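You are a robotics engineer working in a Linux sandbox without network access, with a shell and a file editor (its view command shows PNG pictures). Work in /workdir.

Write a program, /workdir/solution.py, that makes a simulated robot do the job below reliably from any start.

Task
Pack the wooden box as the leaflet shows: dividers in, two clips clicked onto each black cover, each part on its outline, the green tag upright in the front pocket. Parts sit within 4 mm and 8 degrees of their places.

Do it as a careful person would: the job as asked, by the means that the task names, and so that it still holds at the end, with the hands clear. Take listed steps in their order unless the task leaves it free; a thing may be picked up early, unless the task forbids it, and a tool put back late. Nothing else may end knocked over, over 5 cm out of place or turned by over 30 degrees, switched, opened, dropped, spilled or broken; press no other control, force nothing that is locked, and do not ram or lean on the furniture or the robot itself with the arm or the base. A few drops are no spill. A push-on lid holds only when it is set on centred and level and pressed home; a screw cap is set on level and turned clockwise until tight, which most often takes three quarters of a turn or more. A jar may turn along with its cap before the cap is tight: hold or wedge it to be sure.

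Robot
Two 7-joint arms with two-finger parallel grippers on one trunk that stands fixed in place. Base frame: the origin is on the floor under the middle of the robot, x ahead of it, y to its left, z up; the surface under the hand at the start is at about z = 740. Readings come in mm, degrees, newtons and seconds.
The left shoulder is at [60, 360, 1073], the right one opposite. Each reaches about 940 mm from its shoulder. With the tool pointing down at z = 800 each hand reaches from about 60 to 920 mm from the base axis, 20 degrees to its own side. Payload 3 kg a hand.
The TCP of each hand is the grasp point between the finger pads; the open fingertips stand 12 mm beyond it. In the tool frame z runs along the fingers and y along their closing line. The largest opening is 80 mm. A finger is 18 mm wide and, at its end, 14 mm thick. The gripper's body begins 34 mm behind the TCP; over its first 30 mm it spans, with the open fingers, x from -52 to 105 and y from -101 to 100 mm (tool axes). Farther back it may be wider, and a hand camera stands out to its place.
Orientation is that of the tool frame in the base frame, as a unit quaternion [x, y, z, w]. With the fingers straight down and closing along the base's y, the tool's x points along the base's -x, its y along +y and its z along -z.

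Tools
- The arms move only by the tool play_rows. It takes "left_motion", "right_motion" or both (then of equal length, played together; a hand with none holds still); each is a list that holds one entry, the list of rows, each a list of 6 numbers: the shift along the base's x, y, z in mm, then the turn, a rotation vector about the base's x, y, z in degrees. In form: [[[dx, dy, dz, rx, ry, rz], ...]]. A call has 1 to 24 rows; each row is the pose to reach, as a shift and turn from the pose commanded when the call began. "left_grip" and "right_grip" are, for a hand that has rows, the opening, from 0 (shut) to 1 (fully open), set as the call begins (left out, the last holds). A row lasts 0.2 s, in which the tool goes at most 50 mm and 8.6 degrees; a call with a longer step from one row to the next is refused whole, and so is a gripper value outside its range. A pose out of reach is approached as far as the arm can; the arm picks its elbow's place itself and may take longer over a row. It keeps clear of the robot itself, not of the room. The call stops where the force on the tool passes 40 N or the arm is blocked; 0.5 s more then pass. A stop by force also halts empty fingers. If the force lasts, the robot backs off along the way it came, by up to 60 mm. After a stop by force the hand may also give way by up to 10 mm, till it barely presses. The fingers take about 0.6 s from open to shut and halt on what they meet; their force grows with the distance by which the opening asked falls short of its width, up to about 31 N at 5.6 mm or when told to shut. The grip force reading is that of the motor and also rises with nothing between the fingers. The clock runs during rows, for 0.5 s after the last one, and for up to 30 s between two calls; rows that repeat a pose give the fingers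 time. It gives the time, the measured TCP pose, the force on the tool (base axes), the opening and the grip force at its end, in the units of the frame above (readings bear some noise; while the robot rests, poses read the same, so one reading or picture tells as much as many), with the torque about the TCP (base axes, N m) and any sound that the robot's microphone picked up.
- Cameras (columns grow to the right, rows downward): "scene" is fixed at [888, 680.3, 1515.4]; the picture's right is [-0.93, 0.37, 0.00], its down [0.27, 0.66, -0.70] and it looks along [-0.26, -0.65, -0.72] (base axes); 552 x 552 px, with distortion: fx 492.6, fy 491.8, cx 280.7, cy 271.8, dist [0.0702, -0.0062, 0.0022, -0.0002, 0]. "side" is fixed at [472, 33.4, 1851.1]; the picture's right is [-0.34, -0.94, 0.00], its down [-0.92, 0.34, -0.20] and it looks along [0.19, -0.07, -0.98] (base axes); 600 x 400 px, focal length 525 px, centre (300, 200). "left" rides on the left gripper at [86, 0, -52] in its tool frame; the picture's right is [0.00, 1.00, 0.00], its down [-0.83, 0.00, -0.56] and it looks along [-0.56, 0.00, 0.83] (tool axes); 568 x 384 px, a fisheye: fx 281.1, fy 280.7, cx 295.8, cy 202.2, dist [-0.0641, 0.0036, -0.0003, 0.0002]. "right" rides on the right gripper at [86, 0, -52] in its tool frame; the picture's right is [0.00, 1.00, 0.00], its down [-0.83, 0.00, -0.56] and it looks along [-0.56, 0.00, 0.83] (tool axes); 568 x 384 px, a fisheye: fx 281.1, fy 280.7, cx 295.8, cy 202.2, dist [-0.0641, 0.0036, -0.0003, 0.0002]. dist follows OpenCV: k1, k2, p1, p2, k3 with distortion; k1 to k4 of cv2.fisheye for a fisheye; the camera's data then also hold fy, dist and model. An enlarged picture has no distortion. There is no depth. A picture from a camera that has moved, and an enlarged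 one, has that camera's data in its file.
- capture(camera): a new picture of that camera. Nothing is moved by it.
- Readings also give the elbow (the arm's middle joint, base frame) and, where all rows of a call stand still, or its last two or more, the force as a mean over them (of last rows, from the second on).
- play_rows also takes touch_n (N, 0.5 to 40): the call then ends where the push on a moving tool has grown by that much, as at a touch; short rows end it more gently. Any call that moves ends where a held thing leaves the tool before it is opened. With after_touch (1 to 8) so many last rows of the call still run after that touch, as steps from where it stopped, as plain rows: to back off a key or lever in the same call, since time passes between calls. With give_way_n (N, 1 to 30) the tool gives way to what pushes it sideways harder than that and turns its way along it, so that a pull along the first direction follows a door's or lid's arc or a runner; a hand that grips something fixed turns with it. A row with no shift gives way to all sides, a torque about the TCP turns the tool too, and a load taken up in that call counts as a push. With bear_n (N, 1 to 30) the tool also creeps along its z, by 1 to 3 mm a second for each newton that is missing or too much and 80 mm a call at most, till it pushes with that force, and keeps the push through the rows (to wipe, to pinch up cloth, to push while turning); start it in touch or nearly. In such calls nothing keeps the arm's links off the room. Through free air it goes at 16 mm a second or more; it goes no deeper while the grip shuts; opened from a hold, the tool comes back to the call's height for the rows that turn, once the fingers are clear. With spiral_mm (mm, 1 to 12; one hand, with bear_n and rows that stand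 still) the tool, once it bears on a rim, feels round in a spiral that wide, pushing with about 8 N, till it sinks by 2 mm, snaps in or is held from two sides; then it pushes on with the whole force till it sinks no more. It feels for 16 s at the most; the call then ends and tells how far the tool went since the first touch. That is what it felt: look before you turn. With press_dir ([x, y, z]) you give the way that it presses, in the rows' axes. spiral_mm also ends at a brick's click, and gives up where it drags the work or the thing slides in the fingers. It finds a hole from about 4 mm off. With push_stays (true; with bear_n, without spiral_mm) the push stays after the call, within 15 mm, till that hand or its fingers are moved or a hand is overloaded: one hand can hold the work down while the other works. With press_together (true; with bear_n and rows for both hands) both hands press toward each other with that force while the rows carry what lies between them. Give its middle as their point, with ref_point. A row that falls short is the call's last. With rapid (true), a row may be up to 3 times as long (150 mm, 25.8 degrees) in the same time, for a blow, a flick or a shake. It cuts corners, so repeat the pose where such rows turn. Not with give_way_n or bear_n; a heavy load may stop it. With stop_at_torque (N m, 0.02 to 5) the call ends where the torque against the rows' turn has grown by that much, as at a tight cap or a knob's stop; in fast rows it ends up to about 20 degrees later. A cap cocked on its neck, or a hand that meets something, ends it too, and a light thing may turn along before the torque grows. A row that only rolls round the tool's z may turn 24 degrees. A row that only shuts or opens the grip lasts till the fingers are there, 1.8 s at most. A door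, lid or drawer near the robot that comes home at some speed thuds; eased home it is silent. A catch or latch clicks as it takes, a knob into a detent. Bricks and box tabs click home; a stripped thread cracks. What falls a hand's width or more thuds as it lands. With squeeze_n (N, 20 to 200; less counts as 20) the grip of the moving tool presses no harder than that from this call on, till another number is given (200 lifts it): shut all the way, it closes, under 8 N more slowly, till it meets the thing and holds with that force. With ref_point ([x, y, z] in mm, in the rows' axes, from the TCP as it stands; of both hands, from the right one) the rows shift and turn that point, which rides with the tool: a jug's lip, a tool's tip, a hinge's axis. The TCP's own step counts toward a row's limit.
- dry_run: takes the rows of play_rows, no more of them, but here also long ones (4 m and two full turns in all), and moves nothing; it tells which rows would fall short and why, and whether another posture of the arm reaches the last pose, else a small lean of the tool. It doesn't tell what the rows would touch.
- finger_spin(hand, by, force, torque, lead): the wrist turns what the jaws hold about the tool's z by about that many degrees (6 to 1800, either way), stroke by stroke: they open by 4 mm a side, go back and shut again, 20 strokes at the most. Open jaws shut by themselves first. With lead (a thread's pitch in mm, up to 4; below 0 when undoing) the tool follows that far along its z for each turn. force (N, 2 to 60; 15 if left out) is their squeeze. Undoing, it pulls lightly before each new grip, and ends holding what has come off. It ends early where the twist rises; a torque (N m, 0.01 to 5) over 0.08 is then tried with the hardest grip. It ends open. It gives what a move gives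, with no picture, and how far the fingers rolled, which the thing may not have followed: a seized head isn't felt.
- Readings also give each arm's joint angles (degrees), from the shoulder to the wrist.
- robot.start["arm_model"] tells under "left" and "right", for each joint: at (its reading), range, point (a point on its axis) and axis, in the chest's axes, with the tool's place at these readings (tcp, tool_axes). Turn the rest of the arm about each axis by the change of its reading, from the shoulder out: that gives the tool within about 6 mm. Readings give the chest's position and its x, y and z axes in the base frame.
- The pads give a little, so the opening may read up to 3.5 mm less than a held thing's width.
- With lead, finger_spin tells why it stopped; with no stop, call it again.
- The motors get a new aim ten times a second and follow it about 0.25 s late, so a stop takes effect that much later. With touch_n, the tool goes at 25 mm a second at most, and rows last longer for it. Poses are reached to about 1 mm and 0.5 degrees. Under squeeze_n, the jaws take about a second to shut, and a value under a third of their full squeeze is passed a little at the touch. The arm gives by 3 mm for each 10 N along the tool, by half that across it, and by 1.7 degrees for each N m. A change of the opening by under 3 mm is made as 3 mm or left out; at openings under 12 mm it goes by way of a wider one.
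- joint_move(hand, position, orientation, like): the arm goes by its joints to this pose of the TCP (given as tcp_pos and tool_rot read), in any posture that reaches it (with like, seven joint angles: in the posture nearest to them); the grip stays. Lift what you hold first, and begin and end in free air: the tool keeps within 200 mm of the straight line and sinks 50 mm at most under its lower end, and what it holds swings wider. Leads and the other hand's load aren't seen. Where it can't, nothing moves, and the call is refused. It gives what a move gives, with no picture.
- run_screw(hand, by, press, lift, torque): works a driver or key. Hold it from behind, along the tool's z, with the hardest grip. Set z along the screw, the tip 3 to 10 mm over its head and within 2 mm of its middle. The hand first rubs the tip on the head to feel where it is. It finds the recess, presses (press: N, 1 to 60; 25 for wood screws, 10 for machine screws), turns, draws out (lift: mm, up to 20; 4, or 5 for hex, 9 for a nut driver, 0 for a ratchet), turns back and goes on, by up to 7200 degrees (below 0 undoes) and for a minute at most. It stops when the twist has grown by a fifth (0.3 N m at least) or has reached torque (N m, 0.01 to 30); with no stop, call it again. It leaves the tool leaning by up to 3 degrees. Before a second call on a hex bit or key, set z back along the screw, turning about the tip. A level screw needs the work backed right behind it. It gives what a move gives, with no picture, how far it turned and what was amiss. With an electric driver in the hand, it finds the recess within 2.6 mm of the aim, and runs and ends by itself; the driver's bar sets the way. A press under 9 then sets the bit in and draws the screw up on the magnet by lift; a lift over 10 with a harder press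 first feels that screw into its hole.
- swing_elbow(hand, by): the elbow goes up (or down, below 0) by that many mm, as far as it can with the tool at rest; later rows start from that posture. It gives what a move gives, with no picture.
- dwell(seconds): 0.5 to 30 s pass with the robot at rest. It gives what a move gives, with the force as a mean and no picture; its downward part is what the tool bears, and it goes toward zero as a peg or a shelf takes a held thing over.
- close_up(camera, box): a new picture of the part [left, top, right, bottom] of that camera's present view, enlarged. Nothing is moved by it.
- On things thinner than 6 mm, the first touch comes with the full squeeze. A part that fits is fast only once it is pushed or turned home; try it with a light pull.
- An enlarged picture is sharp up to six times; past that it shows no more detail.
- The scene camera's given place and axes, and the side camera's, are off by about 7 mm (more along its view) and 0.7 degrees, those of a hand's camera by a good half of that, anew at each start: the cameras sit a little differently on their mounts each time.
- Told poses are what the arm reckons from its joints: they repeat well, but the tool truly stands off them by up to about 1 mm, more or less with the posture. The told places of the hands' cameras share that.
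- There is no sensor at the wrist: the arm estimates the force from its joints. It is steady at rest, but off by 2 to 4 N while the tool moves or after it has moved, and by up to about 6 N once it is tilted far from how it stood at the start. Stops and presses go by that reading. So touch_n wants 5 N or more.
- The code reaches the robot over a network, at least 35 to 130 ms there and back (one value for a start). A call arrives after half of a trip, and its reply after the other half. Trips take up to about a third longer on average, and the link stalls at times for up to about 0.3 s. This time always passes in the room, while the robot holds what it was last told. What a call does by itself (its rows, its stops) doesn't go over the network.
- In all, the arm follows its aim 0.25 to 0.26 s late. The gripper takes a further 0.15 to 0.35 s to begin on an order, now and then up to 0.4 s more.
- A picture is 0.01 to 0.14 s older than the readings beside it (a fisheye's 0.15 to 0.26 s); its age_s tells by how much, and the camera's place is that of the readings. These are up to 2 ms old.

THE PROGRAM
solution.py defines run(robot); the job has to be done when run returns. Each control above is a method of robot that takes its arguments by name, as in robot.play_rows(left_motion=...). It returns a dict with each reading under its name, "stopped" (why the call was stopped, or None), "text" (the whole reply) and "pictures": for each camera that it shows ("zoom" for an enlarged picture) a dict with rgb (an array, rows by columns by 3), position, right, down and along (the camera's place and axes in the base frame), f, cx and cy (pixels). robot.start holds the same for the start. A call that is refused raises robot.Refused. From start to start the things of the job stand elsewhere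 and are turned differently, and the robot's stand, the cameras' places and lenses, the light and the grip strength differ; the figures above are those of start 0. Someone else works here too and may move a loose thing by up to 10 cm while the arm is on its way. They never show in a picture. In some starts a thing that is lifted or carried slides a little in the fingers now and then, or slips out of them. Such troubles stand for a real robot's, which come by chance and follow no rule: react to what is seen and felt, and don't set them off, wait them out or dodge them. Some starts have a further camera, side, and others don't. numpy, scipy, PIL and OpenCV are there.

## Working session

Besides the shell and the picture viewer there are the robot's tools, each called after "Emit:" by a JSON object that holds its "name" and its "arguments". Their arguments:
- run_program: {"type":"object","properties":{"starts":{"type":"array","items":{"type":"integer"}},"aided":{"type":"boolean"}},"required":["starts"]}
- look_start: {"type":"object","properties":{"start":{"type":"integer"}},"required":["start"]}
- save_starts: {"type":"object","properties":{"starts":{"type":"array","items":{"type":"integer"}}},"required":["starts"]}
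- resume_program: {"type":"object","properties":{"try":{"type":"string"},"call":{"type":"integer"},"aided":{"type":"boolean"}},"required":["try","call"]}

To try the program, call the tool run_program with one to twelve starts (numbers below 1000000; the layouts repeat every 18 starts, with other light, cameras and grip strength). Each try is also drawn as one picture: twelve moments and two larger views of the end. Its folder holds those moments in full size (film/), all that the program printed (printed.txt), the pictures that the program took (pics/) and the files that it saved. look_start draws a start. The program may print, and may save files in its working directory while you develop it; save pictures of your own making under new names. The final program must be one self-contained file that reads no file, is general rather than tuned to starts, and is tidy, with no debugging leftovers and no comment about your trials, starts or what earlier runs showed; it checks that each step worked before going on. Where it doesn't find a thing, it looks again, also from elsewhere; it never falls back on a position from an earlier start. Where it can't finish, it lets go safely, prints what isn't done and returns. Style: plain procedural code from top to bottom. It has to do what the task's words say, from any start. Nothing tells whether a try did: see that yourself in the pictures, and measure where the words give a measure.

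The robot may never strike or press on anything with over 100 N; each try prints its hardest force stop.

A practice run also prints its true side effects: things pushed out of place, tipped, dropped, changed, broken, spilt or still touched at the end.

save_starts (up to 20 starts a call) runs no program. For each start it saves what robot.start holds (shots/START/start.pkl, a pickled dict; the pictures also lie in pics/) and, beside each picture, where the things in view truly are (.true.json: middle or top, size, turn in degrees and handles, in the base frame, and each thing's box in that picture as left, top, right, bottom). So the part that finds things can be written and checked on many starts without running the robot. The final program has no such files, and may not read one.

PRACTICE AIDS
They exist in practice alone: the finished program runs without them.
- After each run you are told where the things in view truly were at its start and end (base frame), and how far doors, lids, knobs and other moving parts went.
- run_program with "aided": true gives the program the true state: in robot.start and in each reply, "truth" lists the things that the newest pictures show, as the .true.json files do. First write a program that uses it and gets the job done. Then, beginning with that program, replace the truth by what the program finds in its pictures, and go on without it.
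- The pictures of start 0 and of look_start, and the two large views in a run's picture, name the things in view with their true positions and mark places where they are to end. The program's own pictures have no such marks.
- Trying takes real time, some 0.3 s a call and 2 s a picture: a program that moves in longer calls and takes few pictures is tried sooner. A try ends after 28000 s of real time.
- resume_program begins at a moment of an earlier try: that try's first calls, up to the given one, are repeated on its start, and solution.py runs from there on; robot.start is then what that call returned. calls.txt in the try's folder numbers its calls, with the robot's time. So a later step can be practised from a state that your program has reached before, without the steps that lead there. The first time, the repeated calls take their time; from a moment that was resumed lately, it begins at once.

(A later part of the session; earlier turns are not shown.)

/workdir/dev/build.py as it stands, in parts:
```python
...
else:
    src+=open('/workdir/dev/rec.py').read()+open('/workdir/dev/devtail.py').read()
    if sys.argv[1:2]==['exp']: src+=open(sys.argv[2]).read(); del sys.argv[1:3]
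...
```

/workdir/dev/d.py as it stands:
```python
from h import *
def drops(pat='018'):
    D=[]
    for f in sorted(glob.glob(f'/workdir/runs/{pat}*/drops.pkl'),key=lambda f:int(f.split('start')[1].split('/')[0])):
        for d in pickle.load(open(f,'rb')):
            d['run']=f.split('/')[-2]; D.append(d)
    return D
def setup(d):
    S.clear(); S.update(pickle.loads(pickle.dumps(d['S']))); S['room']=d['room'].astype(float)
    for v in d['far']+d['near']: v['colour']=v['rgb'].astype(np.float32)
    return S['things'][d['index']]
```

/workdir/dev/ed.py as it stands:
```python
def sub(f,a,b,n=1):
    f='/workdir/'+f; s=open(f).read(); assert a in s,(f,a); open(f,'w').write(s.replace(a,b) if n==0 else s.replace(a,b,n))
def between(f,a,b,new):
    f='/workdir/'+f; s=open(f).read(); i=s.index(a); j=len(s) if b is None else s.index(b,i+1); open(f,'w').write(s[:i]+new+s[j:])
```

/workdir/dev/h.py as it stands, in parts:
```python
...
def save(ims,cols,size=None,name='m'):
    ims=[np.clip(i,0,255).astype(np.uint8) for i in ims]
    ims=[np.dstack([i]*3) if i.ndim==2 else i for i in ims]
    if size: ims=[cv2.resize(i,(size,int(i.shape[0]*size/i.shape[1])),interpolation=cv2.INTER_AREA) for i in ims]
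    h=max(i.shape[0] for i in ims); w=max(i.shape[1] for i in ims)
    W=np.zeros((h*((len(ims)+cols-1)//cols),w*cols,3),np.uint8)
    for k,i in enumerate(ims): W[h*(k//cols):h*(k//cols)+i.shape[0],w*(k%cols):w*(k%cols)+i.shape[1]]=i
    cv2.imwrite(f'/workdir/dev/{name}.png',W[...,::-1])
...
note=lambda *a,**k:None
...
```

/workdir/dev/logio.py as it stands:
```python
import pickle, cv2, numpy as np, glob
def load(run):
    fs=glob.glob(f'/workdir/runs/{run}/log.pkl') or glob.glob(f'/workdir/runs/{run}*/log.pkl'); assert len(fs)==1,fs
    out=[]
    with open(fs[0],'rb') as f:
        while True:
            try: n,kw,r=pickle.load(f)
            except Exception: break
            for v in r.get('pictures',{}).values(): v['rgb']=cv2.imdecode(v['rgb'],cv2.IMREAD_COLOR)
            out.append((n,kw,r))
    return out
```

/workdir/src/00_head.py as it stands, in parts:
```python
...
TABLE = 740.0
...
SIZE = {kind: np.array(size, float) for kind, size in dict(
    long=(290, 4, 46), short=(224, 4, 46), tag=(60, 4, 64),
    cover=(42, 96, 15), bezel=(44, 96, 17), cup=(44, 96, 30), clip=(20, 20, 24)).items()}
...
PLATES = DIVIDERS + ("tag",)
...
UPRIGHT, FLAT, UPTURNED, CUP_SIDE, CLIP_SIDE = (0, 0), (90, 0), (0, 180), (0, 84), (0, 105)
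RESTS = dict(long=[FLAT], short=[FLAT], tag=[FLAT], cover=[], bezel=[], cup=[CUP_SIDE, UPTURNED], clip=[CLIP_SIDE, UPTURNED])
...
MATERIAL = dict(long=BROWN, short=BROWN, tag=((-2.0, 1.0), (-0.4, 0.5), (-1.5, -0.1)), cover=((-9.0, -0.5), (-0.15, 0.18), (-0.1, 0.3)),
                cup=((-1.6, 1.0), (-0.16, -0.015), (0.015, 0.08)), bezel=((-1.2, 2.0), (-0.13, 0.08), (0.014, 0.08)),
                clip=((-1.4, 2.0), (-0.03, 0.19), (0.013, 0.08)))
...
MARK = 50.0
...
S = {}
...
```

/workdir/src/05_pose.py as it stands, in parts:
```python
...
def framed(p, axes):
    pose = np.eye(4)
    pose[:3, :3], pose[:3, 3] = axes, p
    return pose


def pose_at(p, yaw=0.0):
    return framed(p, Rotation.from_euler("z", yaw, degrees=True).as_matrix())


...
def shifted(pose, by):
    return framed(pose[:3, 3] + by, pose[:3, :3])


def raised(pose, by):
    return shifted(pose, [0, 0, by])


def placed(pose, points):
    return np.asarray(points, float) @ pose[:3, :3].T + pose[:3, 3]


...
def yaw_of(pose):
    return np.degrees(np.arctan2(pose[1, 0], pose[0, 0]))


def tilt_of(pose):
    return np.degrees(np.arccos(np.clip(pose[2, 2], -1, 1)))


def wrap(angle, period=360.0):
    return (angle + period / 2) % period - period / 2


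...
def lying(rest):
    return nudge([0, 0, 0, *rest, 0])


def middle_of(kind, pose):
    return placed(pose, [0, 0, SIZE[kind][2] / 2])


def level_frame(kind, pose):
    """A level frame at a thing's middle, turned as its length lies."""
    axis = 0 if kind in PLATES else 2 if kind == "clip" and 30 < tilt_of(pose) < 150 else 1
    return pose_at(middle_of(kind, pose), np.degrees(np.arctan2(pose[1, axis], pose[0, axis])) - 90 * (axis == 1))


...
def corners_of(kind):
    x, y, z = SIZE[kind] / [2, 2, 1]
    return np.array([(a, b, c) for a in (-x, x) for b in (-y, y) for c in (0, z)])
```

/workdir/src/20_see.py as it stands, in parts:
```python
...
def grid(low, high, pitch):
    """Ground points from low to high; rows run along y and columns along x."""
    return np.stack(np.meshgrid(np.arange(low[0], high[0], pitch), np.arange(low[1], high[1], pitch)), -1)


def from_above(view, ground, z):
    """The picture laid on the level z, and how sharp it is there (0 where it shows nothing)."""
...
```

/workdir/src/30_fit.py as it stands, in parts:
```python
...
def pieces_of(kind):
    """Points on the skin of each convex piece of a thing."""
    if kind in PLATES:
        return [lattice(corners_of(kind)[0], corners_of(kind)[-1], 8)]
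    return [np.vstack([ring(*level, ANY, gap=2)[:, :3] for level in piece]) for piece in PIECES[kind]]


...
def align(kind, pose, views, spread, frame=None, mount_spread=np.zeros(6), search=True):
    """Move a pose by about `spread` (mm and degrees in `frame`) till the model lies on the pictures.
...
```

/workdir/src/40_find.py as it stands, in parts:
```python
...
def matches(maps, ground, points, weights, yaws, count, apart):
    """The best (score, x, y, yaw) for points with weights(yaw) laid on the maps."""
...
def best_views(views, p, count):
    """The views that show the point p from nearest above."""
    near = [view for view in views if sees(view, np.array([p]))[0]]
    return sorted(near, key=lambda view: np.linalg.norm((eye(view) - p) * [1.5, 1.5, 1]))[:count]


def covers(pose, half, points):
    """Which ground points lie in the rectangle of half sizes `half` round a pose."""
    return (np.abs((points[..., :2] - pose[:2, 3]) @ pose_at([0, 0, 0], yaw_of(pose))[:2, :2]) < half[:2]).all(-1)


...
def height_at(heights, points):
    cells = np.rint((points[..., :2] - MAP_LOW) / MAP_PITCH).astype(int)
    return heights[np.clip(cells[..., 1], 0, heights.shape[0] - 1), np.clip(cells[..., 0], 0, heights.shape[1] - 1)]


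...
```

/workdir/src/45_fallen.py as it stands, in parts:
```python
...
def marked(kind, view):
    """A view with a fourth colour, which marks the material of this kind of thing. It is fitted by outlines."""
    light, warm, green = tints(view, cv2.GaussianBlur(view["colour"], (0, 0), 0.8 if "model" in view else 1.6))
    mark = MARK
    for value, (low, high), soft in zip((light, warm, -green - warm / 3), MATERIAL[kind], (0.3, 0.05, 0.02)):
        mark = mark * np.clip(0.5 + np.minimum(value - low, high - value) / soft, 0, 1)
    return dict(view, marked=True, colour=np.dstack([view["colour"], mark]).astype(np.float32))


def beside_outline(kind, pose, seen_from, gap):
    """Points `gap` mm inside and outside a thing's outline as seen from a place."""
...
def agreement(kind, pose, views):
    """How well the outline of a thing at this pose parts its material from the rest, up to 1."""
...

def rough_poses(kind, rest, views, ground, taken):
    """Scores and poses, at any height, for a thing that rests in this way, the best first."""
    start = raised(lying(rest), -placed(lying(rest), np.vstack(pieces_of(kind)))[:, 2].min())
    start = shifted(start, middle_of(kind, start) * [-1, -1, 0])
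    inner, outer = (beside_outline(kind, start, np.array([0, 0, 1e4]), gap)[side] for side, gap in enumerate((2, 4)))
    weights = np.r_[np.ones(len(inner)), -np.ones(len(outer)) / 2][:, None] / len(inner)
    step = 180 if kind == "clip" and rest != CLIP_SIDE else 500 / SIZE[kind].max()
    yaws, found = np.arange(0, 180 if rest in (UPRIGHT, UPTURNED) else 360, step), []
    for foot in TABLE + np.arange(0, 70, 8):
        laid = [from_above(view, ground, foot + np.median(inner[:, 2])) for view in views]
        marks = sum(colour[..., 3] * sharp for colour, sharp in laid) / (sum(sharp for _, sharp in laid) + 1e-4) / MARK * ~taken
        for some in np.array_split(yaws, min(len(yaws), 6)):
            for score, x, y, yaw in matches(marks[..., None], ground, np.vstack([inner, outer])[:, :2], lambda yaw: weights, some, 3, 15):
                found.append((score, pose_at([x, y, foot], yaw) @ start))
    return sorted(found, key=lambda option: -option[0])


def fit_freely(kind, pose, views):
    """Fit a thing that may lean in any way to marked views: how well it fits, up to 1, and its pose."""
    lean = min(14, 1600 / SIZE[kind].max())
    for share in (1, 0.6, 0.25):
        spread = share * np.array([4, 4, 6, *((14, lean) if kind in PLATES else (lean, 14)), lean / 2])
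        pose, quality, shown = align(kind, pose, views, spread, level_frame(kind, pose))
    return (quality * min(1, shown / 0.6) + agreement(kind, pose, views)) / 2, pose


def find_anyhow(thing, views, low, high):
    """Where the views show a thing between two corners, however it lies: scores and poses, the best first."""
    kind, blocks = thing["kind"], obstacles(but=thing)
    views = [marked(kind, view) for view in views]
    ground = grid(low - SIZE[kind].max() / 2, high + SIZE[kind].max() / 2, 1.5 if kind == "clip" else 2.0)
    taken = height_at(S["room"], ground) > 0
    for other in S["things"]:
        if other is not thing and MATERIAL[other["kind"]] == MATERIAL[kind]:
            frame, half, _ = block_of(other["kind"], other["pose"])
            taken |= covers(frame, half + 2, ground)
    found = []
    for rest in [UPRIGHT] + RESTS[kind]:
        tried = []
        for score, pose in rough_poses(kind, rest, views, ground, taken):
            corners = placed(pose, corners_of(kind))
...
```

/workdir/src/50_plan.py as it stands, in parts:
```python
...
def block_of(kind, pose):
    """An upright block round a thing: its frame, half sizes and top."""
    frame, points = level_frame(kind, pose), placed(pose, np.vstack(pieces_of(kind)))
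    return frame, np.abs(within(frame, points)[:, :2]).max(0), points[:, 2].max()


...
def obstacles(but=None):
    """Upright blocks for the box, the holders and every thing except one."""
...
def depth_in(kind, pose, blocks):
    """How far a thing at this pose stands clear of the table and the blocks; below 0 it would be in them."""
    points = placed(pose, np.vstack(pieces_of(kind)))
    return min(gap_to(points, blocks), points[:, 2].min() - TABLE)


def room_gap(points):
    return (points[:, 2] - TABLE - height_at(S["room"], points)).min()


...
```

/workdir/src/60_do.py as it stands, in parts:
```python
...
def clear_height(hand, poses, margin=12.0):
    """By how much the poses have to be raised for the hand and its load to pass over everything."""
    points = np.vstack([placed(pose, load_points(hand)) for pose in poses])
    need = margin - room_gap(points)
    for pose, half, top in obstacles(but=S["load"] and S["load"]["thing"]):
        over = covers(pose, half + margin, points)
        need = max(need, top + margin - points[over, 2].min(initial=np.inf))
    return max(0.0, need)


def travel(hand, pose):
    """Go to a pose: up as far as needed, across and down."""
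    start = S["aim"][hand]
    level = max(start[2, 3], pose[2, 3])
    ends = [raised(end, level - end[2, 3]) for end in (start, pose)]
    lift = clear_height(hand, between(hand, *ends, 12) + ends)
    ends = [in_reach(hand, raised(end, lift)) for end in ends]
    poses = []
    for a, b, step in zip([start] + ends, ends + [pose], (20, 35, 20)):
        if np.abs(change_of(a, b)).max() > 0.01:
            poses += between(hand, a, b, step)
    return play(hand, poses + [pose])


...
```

```bash
cd /workdir && cat dev/ed.py && cat dev/t11.py dev/t2.py && cat > /tmp/e1.py <<'EOF'
import sys; sys.path.insert(0,'/workdir/dev')
from ed import *
s=open('/workdir/src/45_fallen.py').read()
a=s.index('def rough_poses'); 
s=s[:a]+'''def rough_poses(kind, rest, views, ground, taken):
    """Scores and poses, at any height, for a thing that rests in this way, the best first."""
    start = resting(kind, rest)
    inner, outer = (beside_outline(kind, start, np.array([0, 0, 1e4]), gap)[side] for side, gap in enumerate((2, 4)))
    weights = np.r_[np.ones(len(inner)), -np.ones(len(outer)) / 2][:, None] / len(inner)
    step = 180 if kind == "clip" and rest != CLIP_SIDE else 500 / SIZE[kind].max()
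    yaws, found = np.arange(0, 180 if rest in (UPRIGHT, UPTURNED) else 360, step), []
    for foot in TABLE + np.arange(0, 70, 8):
        laid = [from_above(view, ground, foot + np.median(inner[:, 2])) for view in views]
        marks = sum(colour[..., 3] * sharp for colour, sharp in laid) / (sum(sharp for _, sharp in laid) + 1e-4) / MARK * ~taken
        for some in np.array_split(yaws, min(len(yaws), 6)):
            for score, x, y, yaw in matches(marks[..., None], ground, np.vstack([inner, outer])[:, :2], lambda yaw: weights, some, 3, 15):
                found.append((score, pose_at([x, y, foot], yaw) @ start))
    return sorted(found, key=lambda option: -option[0])


def fit_outline(kind, pose, views, spreads):
    """Fit a thing to marked views in stages: how well it fits, up to 1, and its pose."""
    for spread in spreads:
        pose, quality, shown = align(kind, pose, views, spread, level_frame(kind, pose))
    return (quality * min(1, shown / 0.6) + agreement(kind, pose, views)) / 2, pose


def fit_fallen(kind, rest, pose, views, blocks):
    """Fit a thing as leaning in any way, or, if that is nearly as good, as resting squarely on what is under it."""
    lean = min(14, 1600 / SIZE[kind].max())
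    spread = np.array([4, 4, 6, *((14, lean) if kind in PLATES else (lean, 14)), lean / 2])
    score, pose = fit_outline(kind, pose, views, np.outer([1, 0.6, 0.25], spread))
    middle, up = middle_of(kind, pose), pose[:3, :3] @ lying(rest)[2, :3]
    level = framed(middle, Rotation.align_vectors([[0, 0, 1]], [up])[0].as_matrix()) @ shifted(pose, -middle)
    fall = height_over(placed(level, np.vstack(pieces_of(kind))), blocks, -2)
    if abs(fall) < 6:
        square, level = fit_outline(kind, raised(level, -fall), views, [spread * [0.4, 0.4, 0, 0, 0, 0.4]])
        if square + 0.06 > score:
            return square + 0.06, level
    return score, pose


def find_anyhow(thing, views, low, high):
    """Where the views show a thing between two corners, however it lies: scores and poses, the best first."""
    kind, blocks = thing["kind"], obstacles(but=thing)
    views = [marked(kind, view) for view in views]
    ground = grid(low - SIZE[kind].max() / 2, high + SIZE[kind].max() / 2, 1.5 if kind == "clip" else 2.0)
    taken = height_at(S["room"], ground) > 0
    for other in S["things"]:
        if other is not thing and (MATERIAL[other["kind"]] == MATERIAL[kind] or (other["step"] is None and other["kind"] not in PLATES)):
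            frame, half, _ = block_of(other["kind"], other["pose"])
            taken |= covers(frame, half + 2, ground)
    found = []
    for rest in [UPRIGHT] + RESTS[kind]:
        tried = []
        for score, pose in rough_poses(kind, rest, views, ground, taken):
            corners = placed(pose, corners_of(kind))
            if len(tried) == 10 or score < 0.2:
                break
            near = best_views(views, middle_of(kind, pose), 3)
            if near and -14 < depth_in(kind, pose, blocks) < 14 and all(np.abs(corners - other).max() > 10 for other in tried):
                tried.append(corners)
                found.append(fit_fallen(kind, rest, pose, near, blocks))
                note("anyhow", rest, score, middle_of(kind, pose), found[-1][0], middle_of(kind, found[-1][1]), tilt_of(found[-1][1]), depth_in(kind, found[-1][1], blocks))
    return sorted((option for option in found if -14 < depth_in(kind, option[1], blocks) < 8), key=lambda option: -option[0])
'''
open('/workdir/src/45_fallen.py','w').write(s)
s=open('/workdir/src/50_plan.py').read()
s=s.replace('''def room_gap(points):''','''def height_over(points, blocks, margin):
    """How far points could sink before one meets the table or a block that is wider by `margin`."""
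    heights = [points[covers(pose, half + margin, points), 2].min(initial=np.inf) - top for pose, half, top in blocks]
    return min([points[:, 2].min() - TABLE] + heights)


def room_gap(points):''')
open('/workdir/src/50_plan.py','w').write(s)
s=open('/workdir/src/05_pose.py').read()
s=s.replace('''def level_frame(kind, pose):''','''def resting(kind, rest):
    """The pose of a thing that rests in this way on the level 0, with its middle over the origin."""
    pose = raised(lying(rest), -placed(lying(rest), np.vstack(pieces_of(kind)))[:, 2].min())
    return shifted(pose, middle_of(kind, pose) * [-1, -1, 0])


def level_frame(kind, pose):''')
open('/workdir/src/05_pose.py','w').write(s)
s=open('/workdir/src/60_do.py').read()
a=s.index('    need = margin - room_gap(points)'); b=s.index('def travel')
s=s[:a]+'''    return max(0.0, margin - room_gap(points), margin - height_over(points, obstacles(but=S["load"] and S["load"]["thing"]), margin))


'''+s[b:]
open('/workdir/src/60_do.py','w').write(s)
EOF
python /tmp/e1.py && cd dev && time OMP_NUM_THREADS=1 timeout 570 python t10.py "list(range(82))" near
```

```text
def sub(f,a,b,n=1):
    f='/workdir/'+f; s=open(f).read(); assert a in s,(f,a); open(f,'w').write(s.replace(a,b) if n==0 else s.replace(a,b,n))
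def between(f,a,b,new):
    f='/workdir/'+f; s=open(f).read(); i=s.index(a); j=len(s) if b is None else s.index(b,i+1); open(f,'w').write(s[:i]+new+s[j:])
from d import *
D=drops(*sys.argv[4:5]); R=pickle.load(open('/tmp/res.pkl','rb')); ims=[]; which=sys.argv[2] if len(sys.argv)>2 else 'near'
for i in eval(sys.argv[1]):
    d=D[i]; setup(d); k=d['kind']; F=R[i][which]; c=np.array(d['t']['centre'])
    for v in d[which]:
        m=marked(k,v)['colour'][...,3:]*4+40; im=255*(v['colour']/255)**0.75*0.7; im[...,2:]+=(m-40)*0.5
        im=np.ascontiguousarray(np.clip(cv2.resize(im,None,fx=2,fy=2,interpolation=cv2.INTER_CUBIC),0,255).astype(np.uint8))
        if F:
            pose=F[0][1]; e=outline_edges(k,within(pose,eye(v))); P=placed(pose,e[:,:3]); P=P[sees(v,P)]
            for u in project(v,P): cv2.circle(im,tuple(np.rint(((u+0.5)*2-0.5)*16).astype(int).tolist()),30,(255,255,0),-1,cv2.LINE_AA,4)
        im=crop(v,im,c,SIZE[k].max()*1.3+20 if which=='near' else 350,k=2,size=int(sys.argv[3]) if len(sys.argv)>3 else 250); cv2.putText(im,'%d %.2f'%(i,F[0][0] if F else 0),(3,14),0,0.5,(255,255,0)); ims.append(im)
save(ims,6)
from h import *
import pickle

L=load(RUNS[0]); init(L)
for s in eval(sys.argv[1]):
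    T=truth('x_start%d'%s); t0=time.time()
    S['things']=[dict(kind=NAMES[t['name']],pose=tpose(t),step=None,on=None) for t in T if t['name'] in NAMES and 'box' not in t['name']]
    S['box']=B=[tpose(t) for t in T if 'box' in t['name']][0]
    lg=[t for t in S['things'] if t['kind']=='long'][0]['pose']; dx,dy=lg[0,3]-695,lg[1,3]-230
    g=grid(MAP_LOW,MAP_HIGH,MAP_PITCH); room=np.zeros(g.shape[:2])
    for y in(-600,600): room[(abs(g[...,1]-y-dy)<84)&(g[...,0]>531+dx)]=76
    room=np.maximum(room,np.where(abs(g[...,1]+23-dy)<245,(g[...,0]-885-dx)*1.25,0)); S['room']=room
    S['rack']=[t['pose'] for t in S['things'] if t['kind'] in('long','short')]
    S['stand']=[t['pose'] for t in S['things'] if t['kind']=='tag']
    steps=[('long',pose_at([0,0,0]))]+[('short',pose_at([x,0,0],90)) for x in CROSS_SLOTS]+[('cover',pose_at([-96,y,0])) for y in ROWS]+[('clip',pose_at([-96,y+k,8.9])) for y in ROWS for k in SOCKETS]+[(k,pose_at([COLUMN[k],y,0])) for k in('cup','bezel') for y in ROWS]+[('tag',pose_at(POCKET))]
    out=[]
    for kind,seat in steps:
        for it in range(3):
            p=plan([t for t in S['things'] if t['kind']==kind and not t.get('done')],B@seat)
            if p is None: out.append(kind+':NONE'); break
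            p['thing']['pose']=p['end']
            k=[i for i,w in enumerate(GRIPS[kind]) if w is p['way']][0]
            out.append('%s%s%s%s%s%s'%(kind[:2],p['hand'][0].upper(),'g%d'%k if k else '','p%d'%p['pitch'] if p['pitch'] else '','r%d'%p['roll'] if p['roll'] else '','' if p['direct'] else '>(%d,%d)'%tuple(p['end'][:2,3]))+('[%d]'%p['cost'] if p['cost']>50 else ''))
            if p['direct']: p['thing']['done']=True; p['thing']['step']=0; break
    print(s,' '.join(out),'%.0fs'%(time.time()-t0))
10 cover tilt 28 z 781: near rank [0] q0.63 e4.3 tilt24 wrong 0.45 |BAD 3s
11 clip tilt 65 z 762: near rank [0] q0.54 e3.7 tilt0 wrong 0.54 |BAD 5s
35 bezel tilt 0 z 758: near rank [0] q0.53 e1.2 tilt0 wrong 0.42 |BAD 3s
39 clip tilt 0 z 762: near rank [0] q0.77 e10.4 tilt172 wrong 0.77 |BAD 4s
53 cup tilt 84 z 769: near rank [0] q0.46 e0.8 tilt81 wrong 0.38 |BAD 8s
62 short tilt 90 z 742: near rank [0] q0.54 e1.4 tilt89 wrong 0.50 |BAD 10s
63 cover tilt 0 z 757: near rank [0] q0.58 e1.6 tilt29 wrong 0.58 |BAD 3s
76 short tilt 8 z 806: near rank [0] q0.95 e18.2 tilt3 wrong 0.69 |BAD 9s
real	3m45.416s
user	7m17.769s
sys	0m3.171s
```

```bash
cd /workdir/dev && python t11.py "[10,11,35,39,53,62,63,76]" near 230
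```

```text
(no output)
```

View /workdir/dev/m.png

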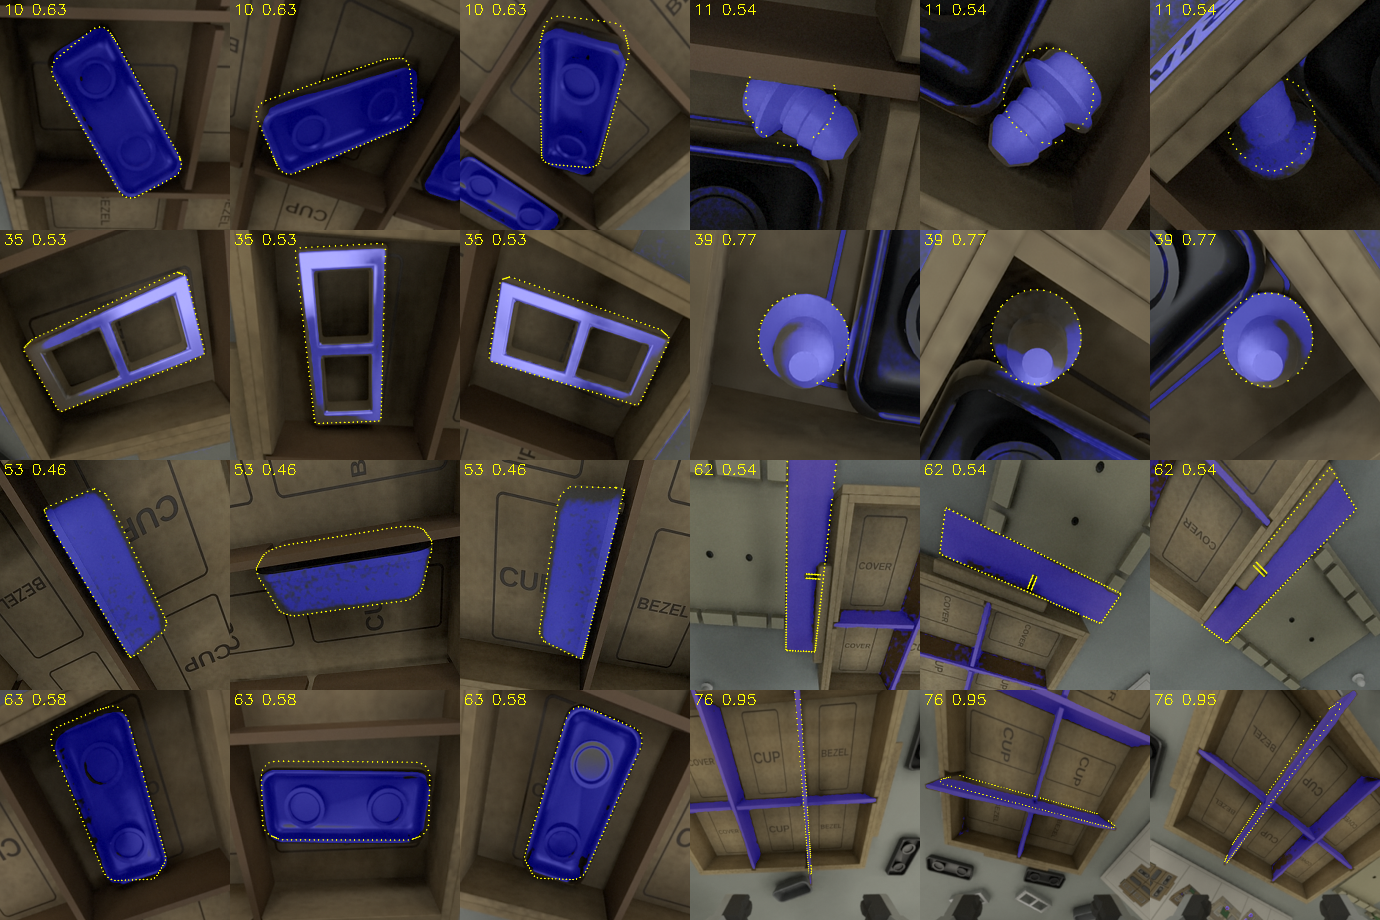

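```bash
cd /workdir && cat > /tmp/e1.py <<'EOF'
import sys; sys.path.insert(0,'/workdir/dev')
from ed import *
between('src/45_fallen.py','def fit_outline','def find_anyhow','''def fit_outline(kind, pose, views, spreads):
    """Fit a thing to marked views in stages, by its inner edges too if they show: how well it fits, up to 1, and its pose."""
    plain = [view["marked"] for view in views if kind not in PLATES and tilt_of(pose) < 45]
    for spread in spreads:
        pose, quality, shown = align(kind, pose, views + plain, spread, level_frame(kind, pose))
    return (quality * min(1, shown / 0.6) + agreement(kind, pose, views)) / 2 - 0.1 * (tilt_of(pose) > 140), pose


def fit_fallen(kind, rough, views, blocks):
    """Fit a thing as leaning in any way or, if that is nearly as good, as resting squarely on what is under it."""
    lean = min(14, 1600 / SIZE[kind].max())
    spread = np.array([4, 4, 6, *((14, lean) if kind in PLATES else (lean, 14)), lean / 2])
    fits = [fit_outline(kind, rough, views, np.outer([1, 0.6, 0.25], spread))]
    free = fits[0][1]
    turned = pose_at([0, 0, 0], wrap(yaw_of(level_frame(kind, free)) - yaw_of(level_frame(kind, rough)), 180)) @ rough
    for level in (rough, shifted(turned, middle_of(kind, free) - middle_of(kind, turned))):
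        fall = height_over(placed(level, np.vstack(pieces_of(kind))), blocks, -2)
        if abs(fall) < 10:
            score, pose = fit_outline(kind, raised(level, -fall), views, np.outer([0.8, 0.25], spread * [1, 1, 0, 0, 0, 1]))
            fits.append((score + 0.06, pose))
    return max(fits, key=lambda fit: fit[0])


''')
sub('src/45_fallen.py','marked=True','marked=view')
sub('src/45_fallen.py','fit_fallen(kind, rest, pose, near, blocks)','fit_fallen(kind, pose, near, blocks)')
EOF
python /tmp/e1.py && cd dev && time OMP_NUM_THREADS=1 timeout 570 python t10.py "list(range(82))" near
```

```text
11 clip tilt 65 z 762: near rank [0] q0.56 e4.2 tilt105 wrong 0.56 |BAD 8s
16 bezel tilt 0 z 758: near rank [0] q0.46 e0.7 tilt0 wrong 0.33 |BAD 9s
26 bezel tilt 0 z 758: near rank [0] q0.50 e0.7 tilt4 wrong 0.37 |BAD 11s
27 bezel tilt 0 z 758: near rank [0] q0.48 e0.5 tilt0 wrong 0.32 |BAD 11s
35 bezel tilt 0 z 758: near rank [0] q0.52 e1.1 tilt0 wrong 0.38 |BAD 11s
53 cup tilt 84 z 769: near rank [0] q0.46 e0.8 tilt81 wrong 0.32 |BAD 19s
62 short tilt 90 z 742: near rank [0] q0.54 e1.4 tilt89 wrong 0.50 |BAD 11s
76 short tilt 8 z 806: near rank [0] q0.95 e18.2 tilt3 wrong 0.69 |BAD 13s
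real	7m37.561s
user	14m51.266s
sys	0m9.101s
```

```bash
cd /workdir/dev && cp /tmp/res.pkl /tmp/res_near.pkl && cat > t12.py <<'EOF'
from d import *
import h
from multiprocessing import Pool
D=drops(*sys.argv[2:3])
def one(i):
    d=D[i]; thing=setup(d); k=d['kind']; c=np.array(d['t']['centre']); t0=time.time()
    p=d['p'][:2]; p=c[:2]+np.clip(p-c[:2],-140,140)
    F=h.find_anyhow(thing,d['far'],p-190,p+190); C=[]
    for q,P in F:
        m=middle_of(k,P)
        if all(np.linalg.norm((m-o)[:2])>25 for _,o in C): C.append((q,m))
    E=[np.linalg.norm((m-c)[:2]) for q,m in C]; rank=[j for j,e in enumerate(E) if e<20]
    return ('%d %s tilt %d z %d rank %s '%(i,k,d['t']['tilt'],c[2],rank[:1])+' '.join('%.2f/%d'%(q,e) for (q,m),e in zip(C[:4],E))+' %.0fs'%(time.time()-t0)+(' BAD' if rank[:1]!=[0] or C[0][0]<0.45 else '')),F
if __name__=='__main__':
    cv2.setNumThreads(1); I=eval(sys.argv[1]); R={}
    with Pool(2) as P:
        for i,(o,F) in zip(I,P.imap(one,I)): print(o,flush=True); R[i]=dict(far=F)
    pickle.dump(R,open('/tmp/res.pkl','wb'))
EOF
(OMP_NUM_THREADS=1 nohup python t12.py "list(range(82))" > /tmp/far.txt 2>&1 &) ; sleep 1; cd /workdir; ls runs/016_start128 | grep -v "^o0\|^state"; ls runs/016_start128/film | head -20
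```

```text
calls.txt
film
film.png
fits.pkl
lens.pkl
log.pkl
notes.txt
pics
printed.txt
solution.py
00_0s.png
01_28s.png
02_63s.png
03_115s.png
04_146s.png
05_184s.png
06_253s.png
07_318s.png
08_392s.png
09_498s.png
10_653s.png
11_806s.png
```

```bash
cd /workdir && python - <<'EOF'
import cv2,numpy as np,glob
ims=[]
for s in range(18):
    f=glob.glob(f'shots/{s}/pics/*scene.png')[0]; ims.append(cv2.resize(cv2.imread(f)[60:500,20:552],(300,248),interpolation=cv2.INTER_AREA))
cv2.imwrite('dev/m.png',np.vstack([np.hstack(ims[i:i+3]) for i in (0,3)]))
EOF
```

```text
(no output)
```

View /workdir/dev/m.png

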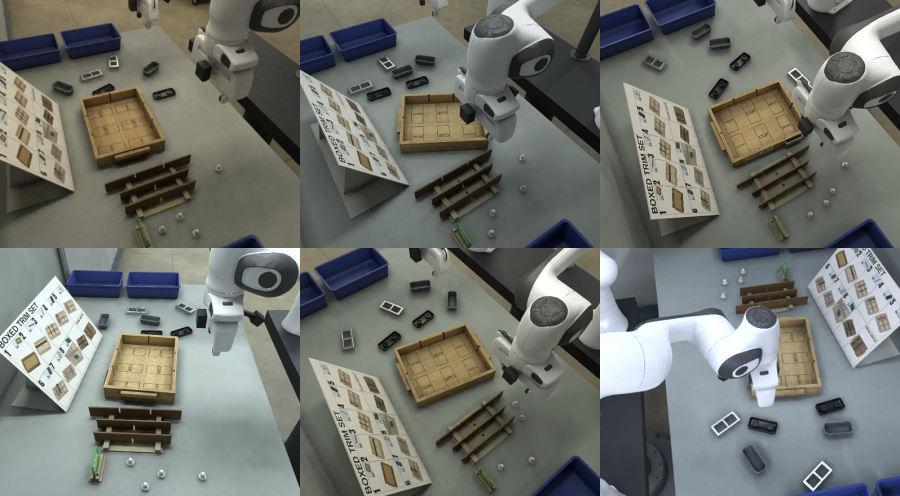

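```bash
cd /workdir/dev && python - <<'EOF'
from h import *
ims=[]
for run in ['016_start128','016_start133','016_start126','016_start131']:
    L,V=views(run); S['box']=None
    g=grid((150,-800),(1100,800),4.0); c,w=0,1e-6
    for v in V[:12]:
        a,b=from_above(v,g,TABLE); c=c+a*b[...,None]; w=w+b
    im=np.ascontiguousarray((255*(c/w[...,None]/255)**0.7).astype(np.uint8))
    for x in (300,400): cv2.line(im,((x-150)//4,0),((x-150)//4,400),(255,0,0),1)
    ims.append(im)
save(ims,4)
EOF
cat /tmp/far.txt | grep BAD
```

```text
(no output)
```

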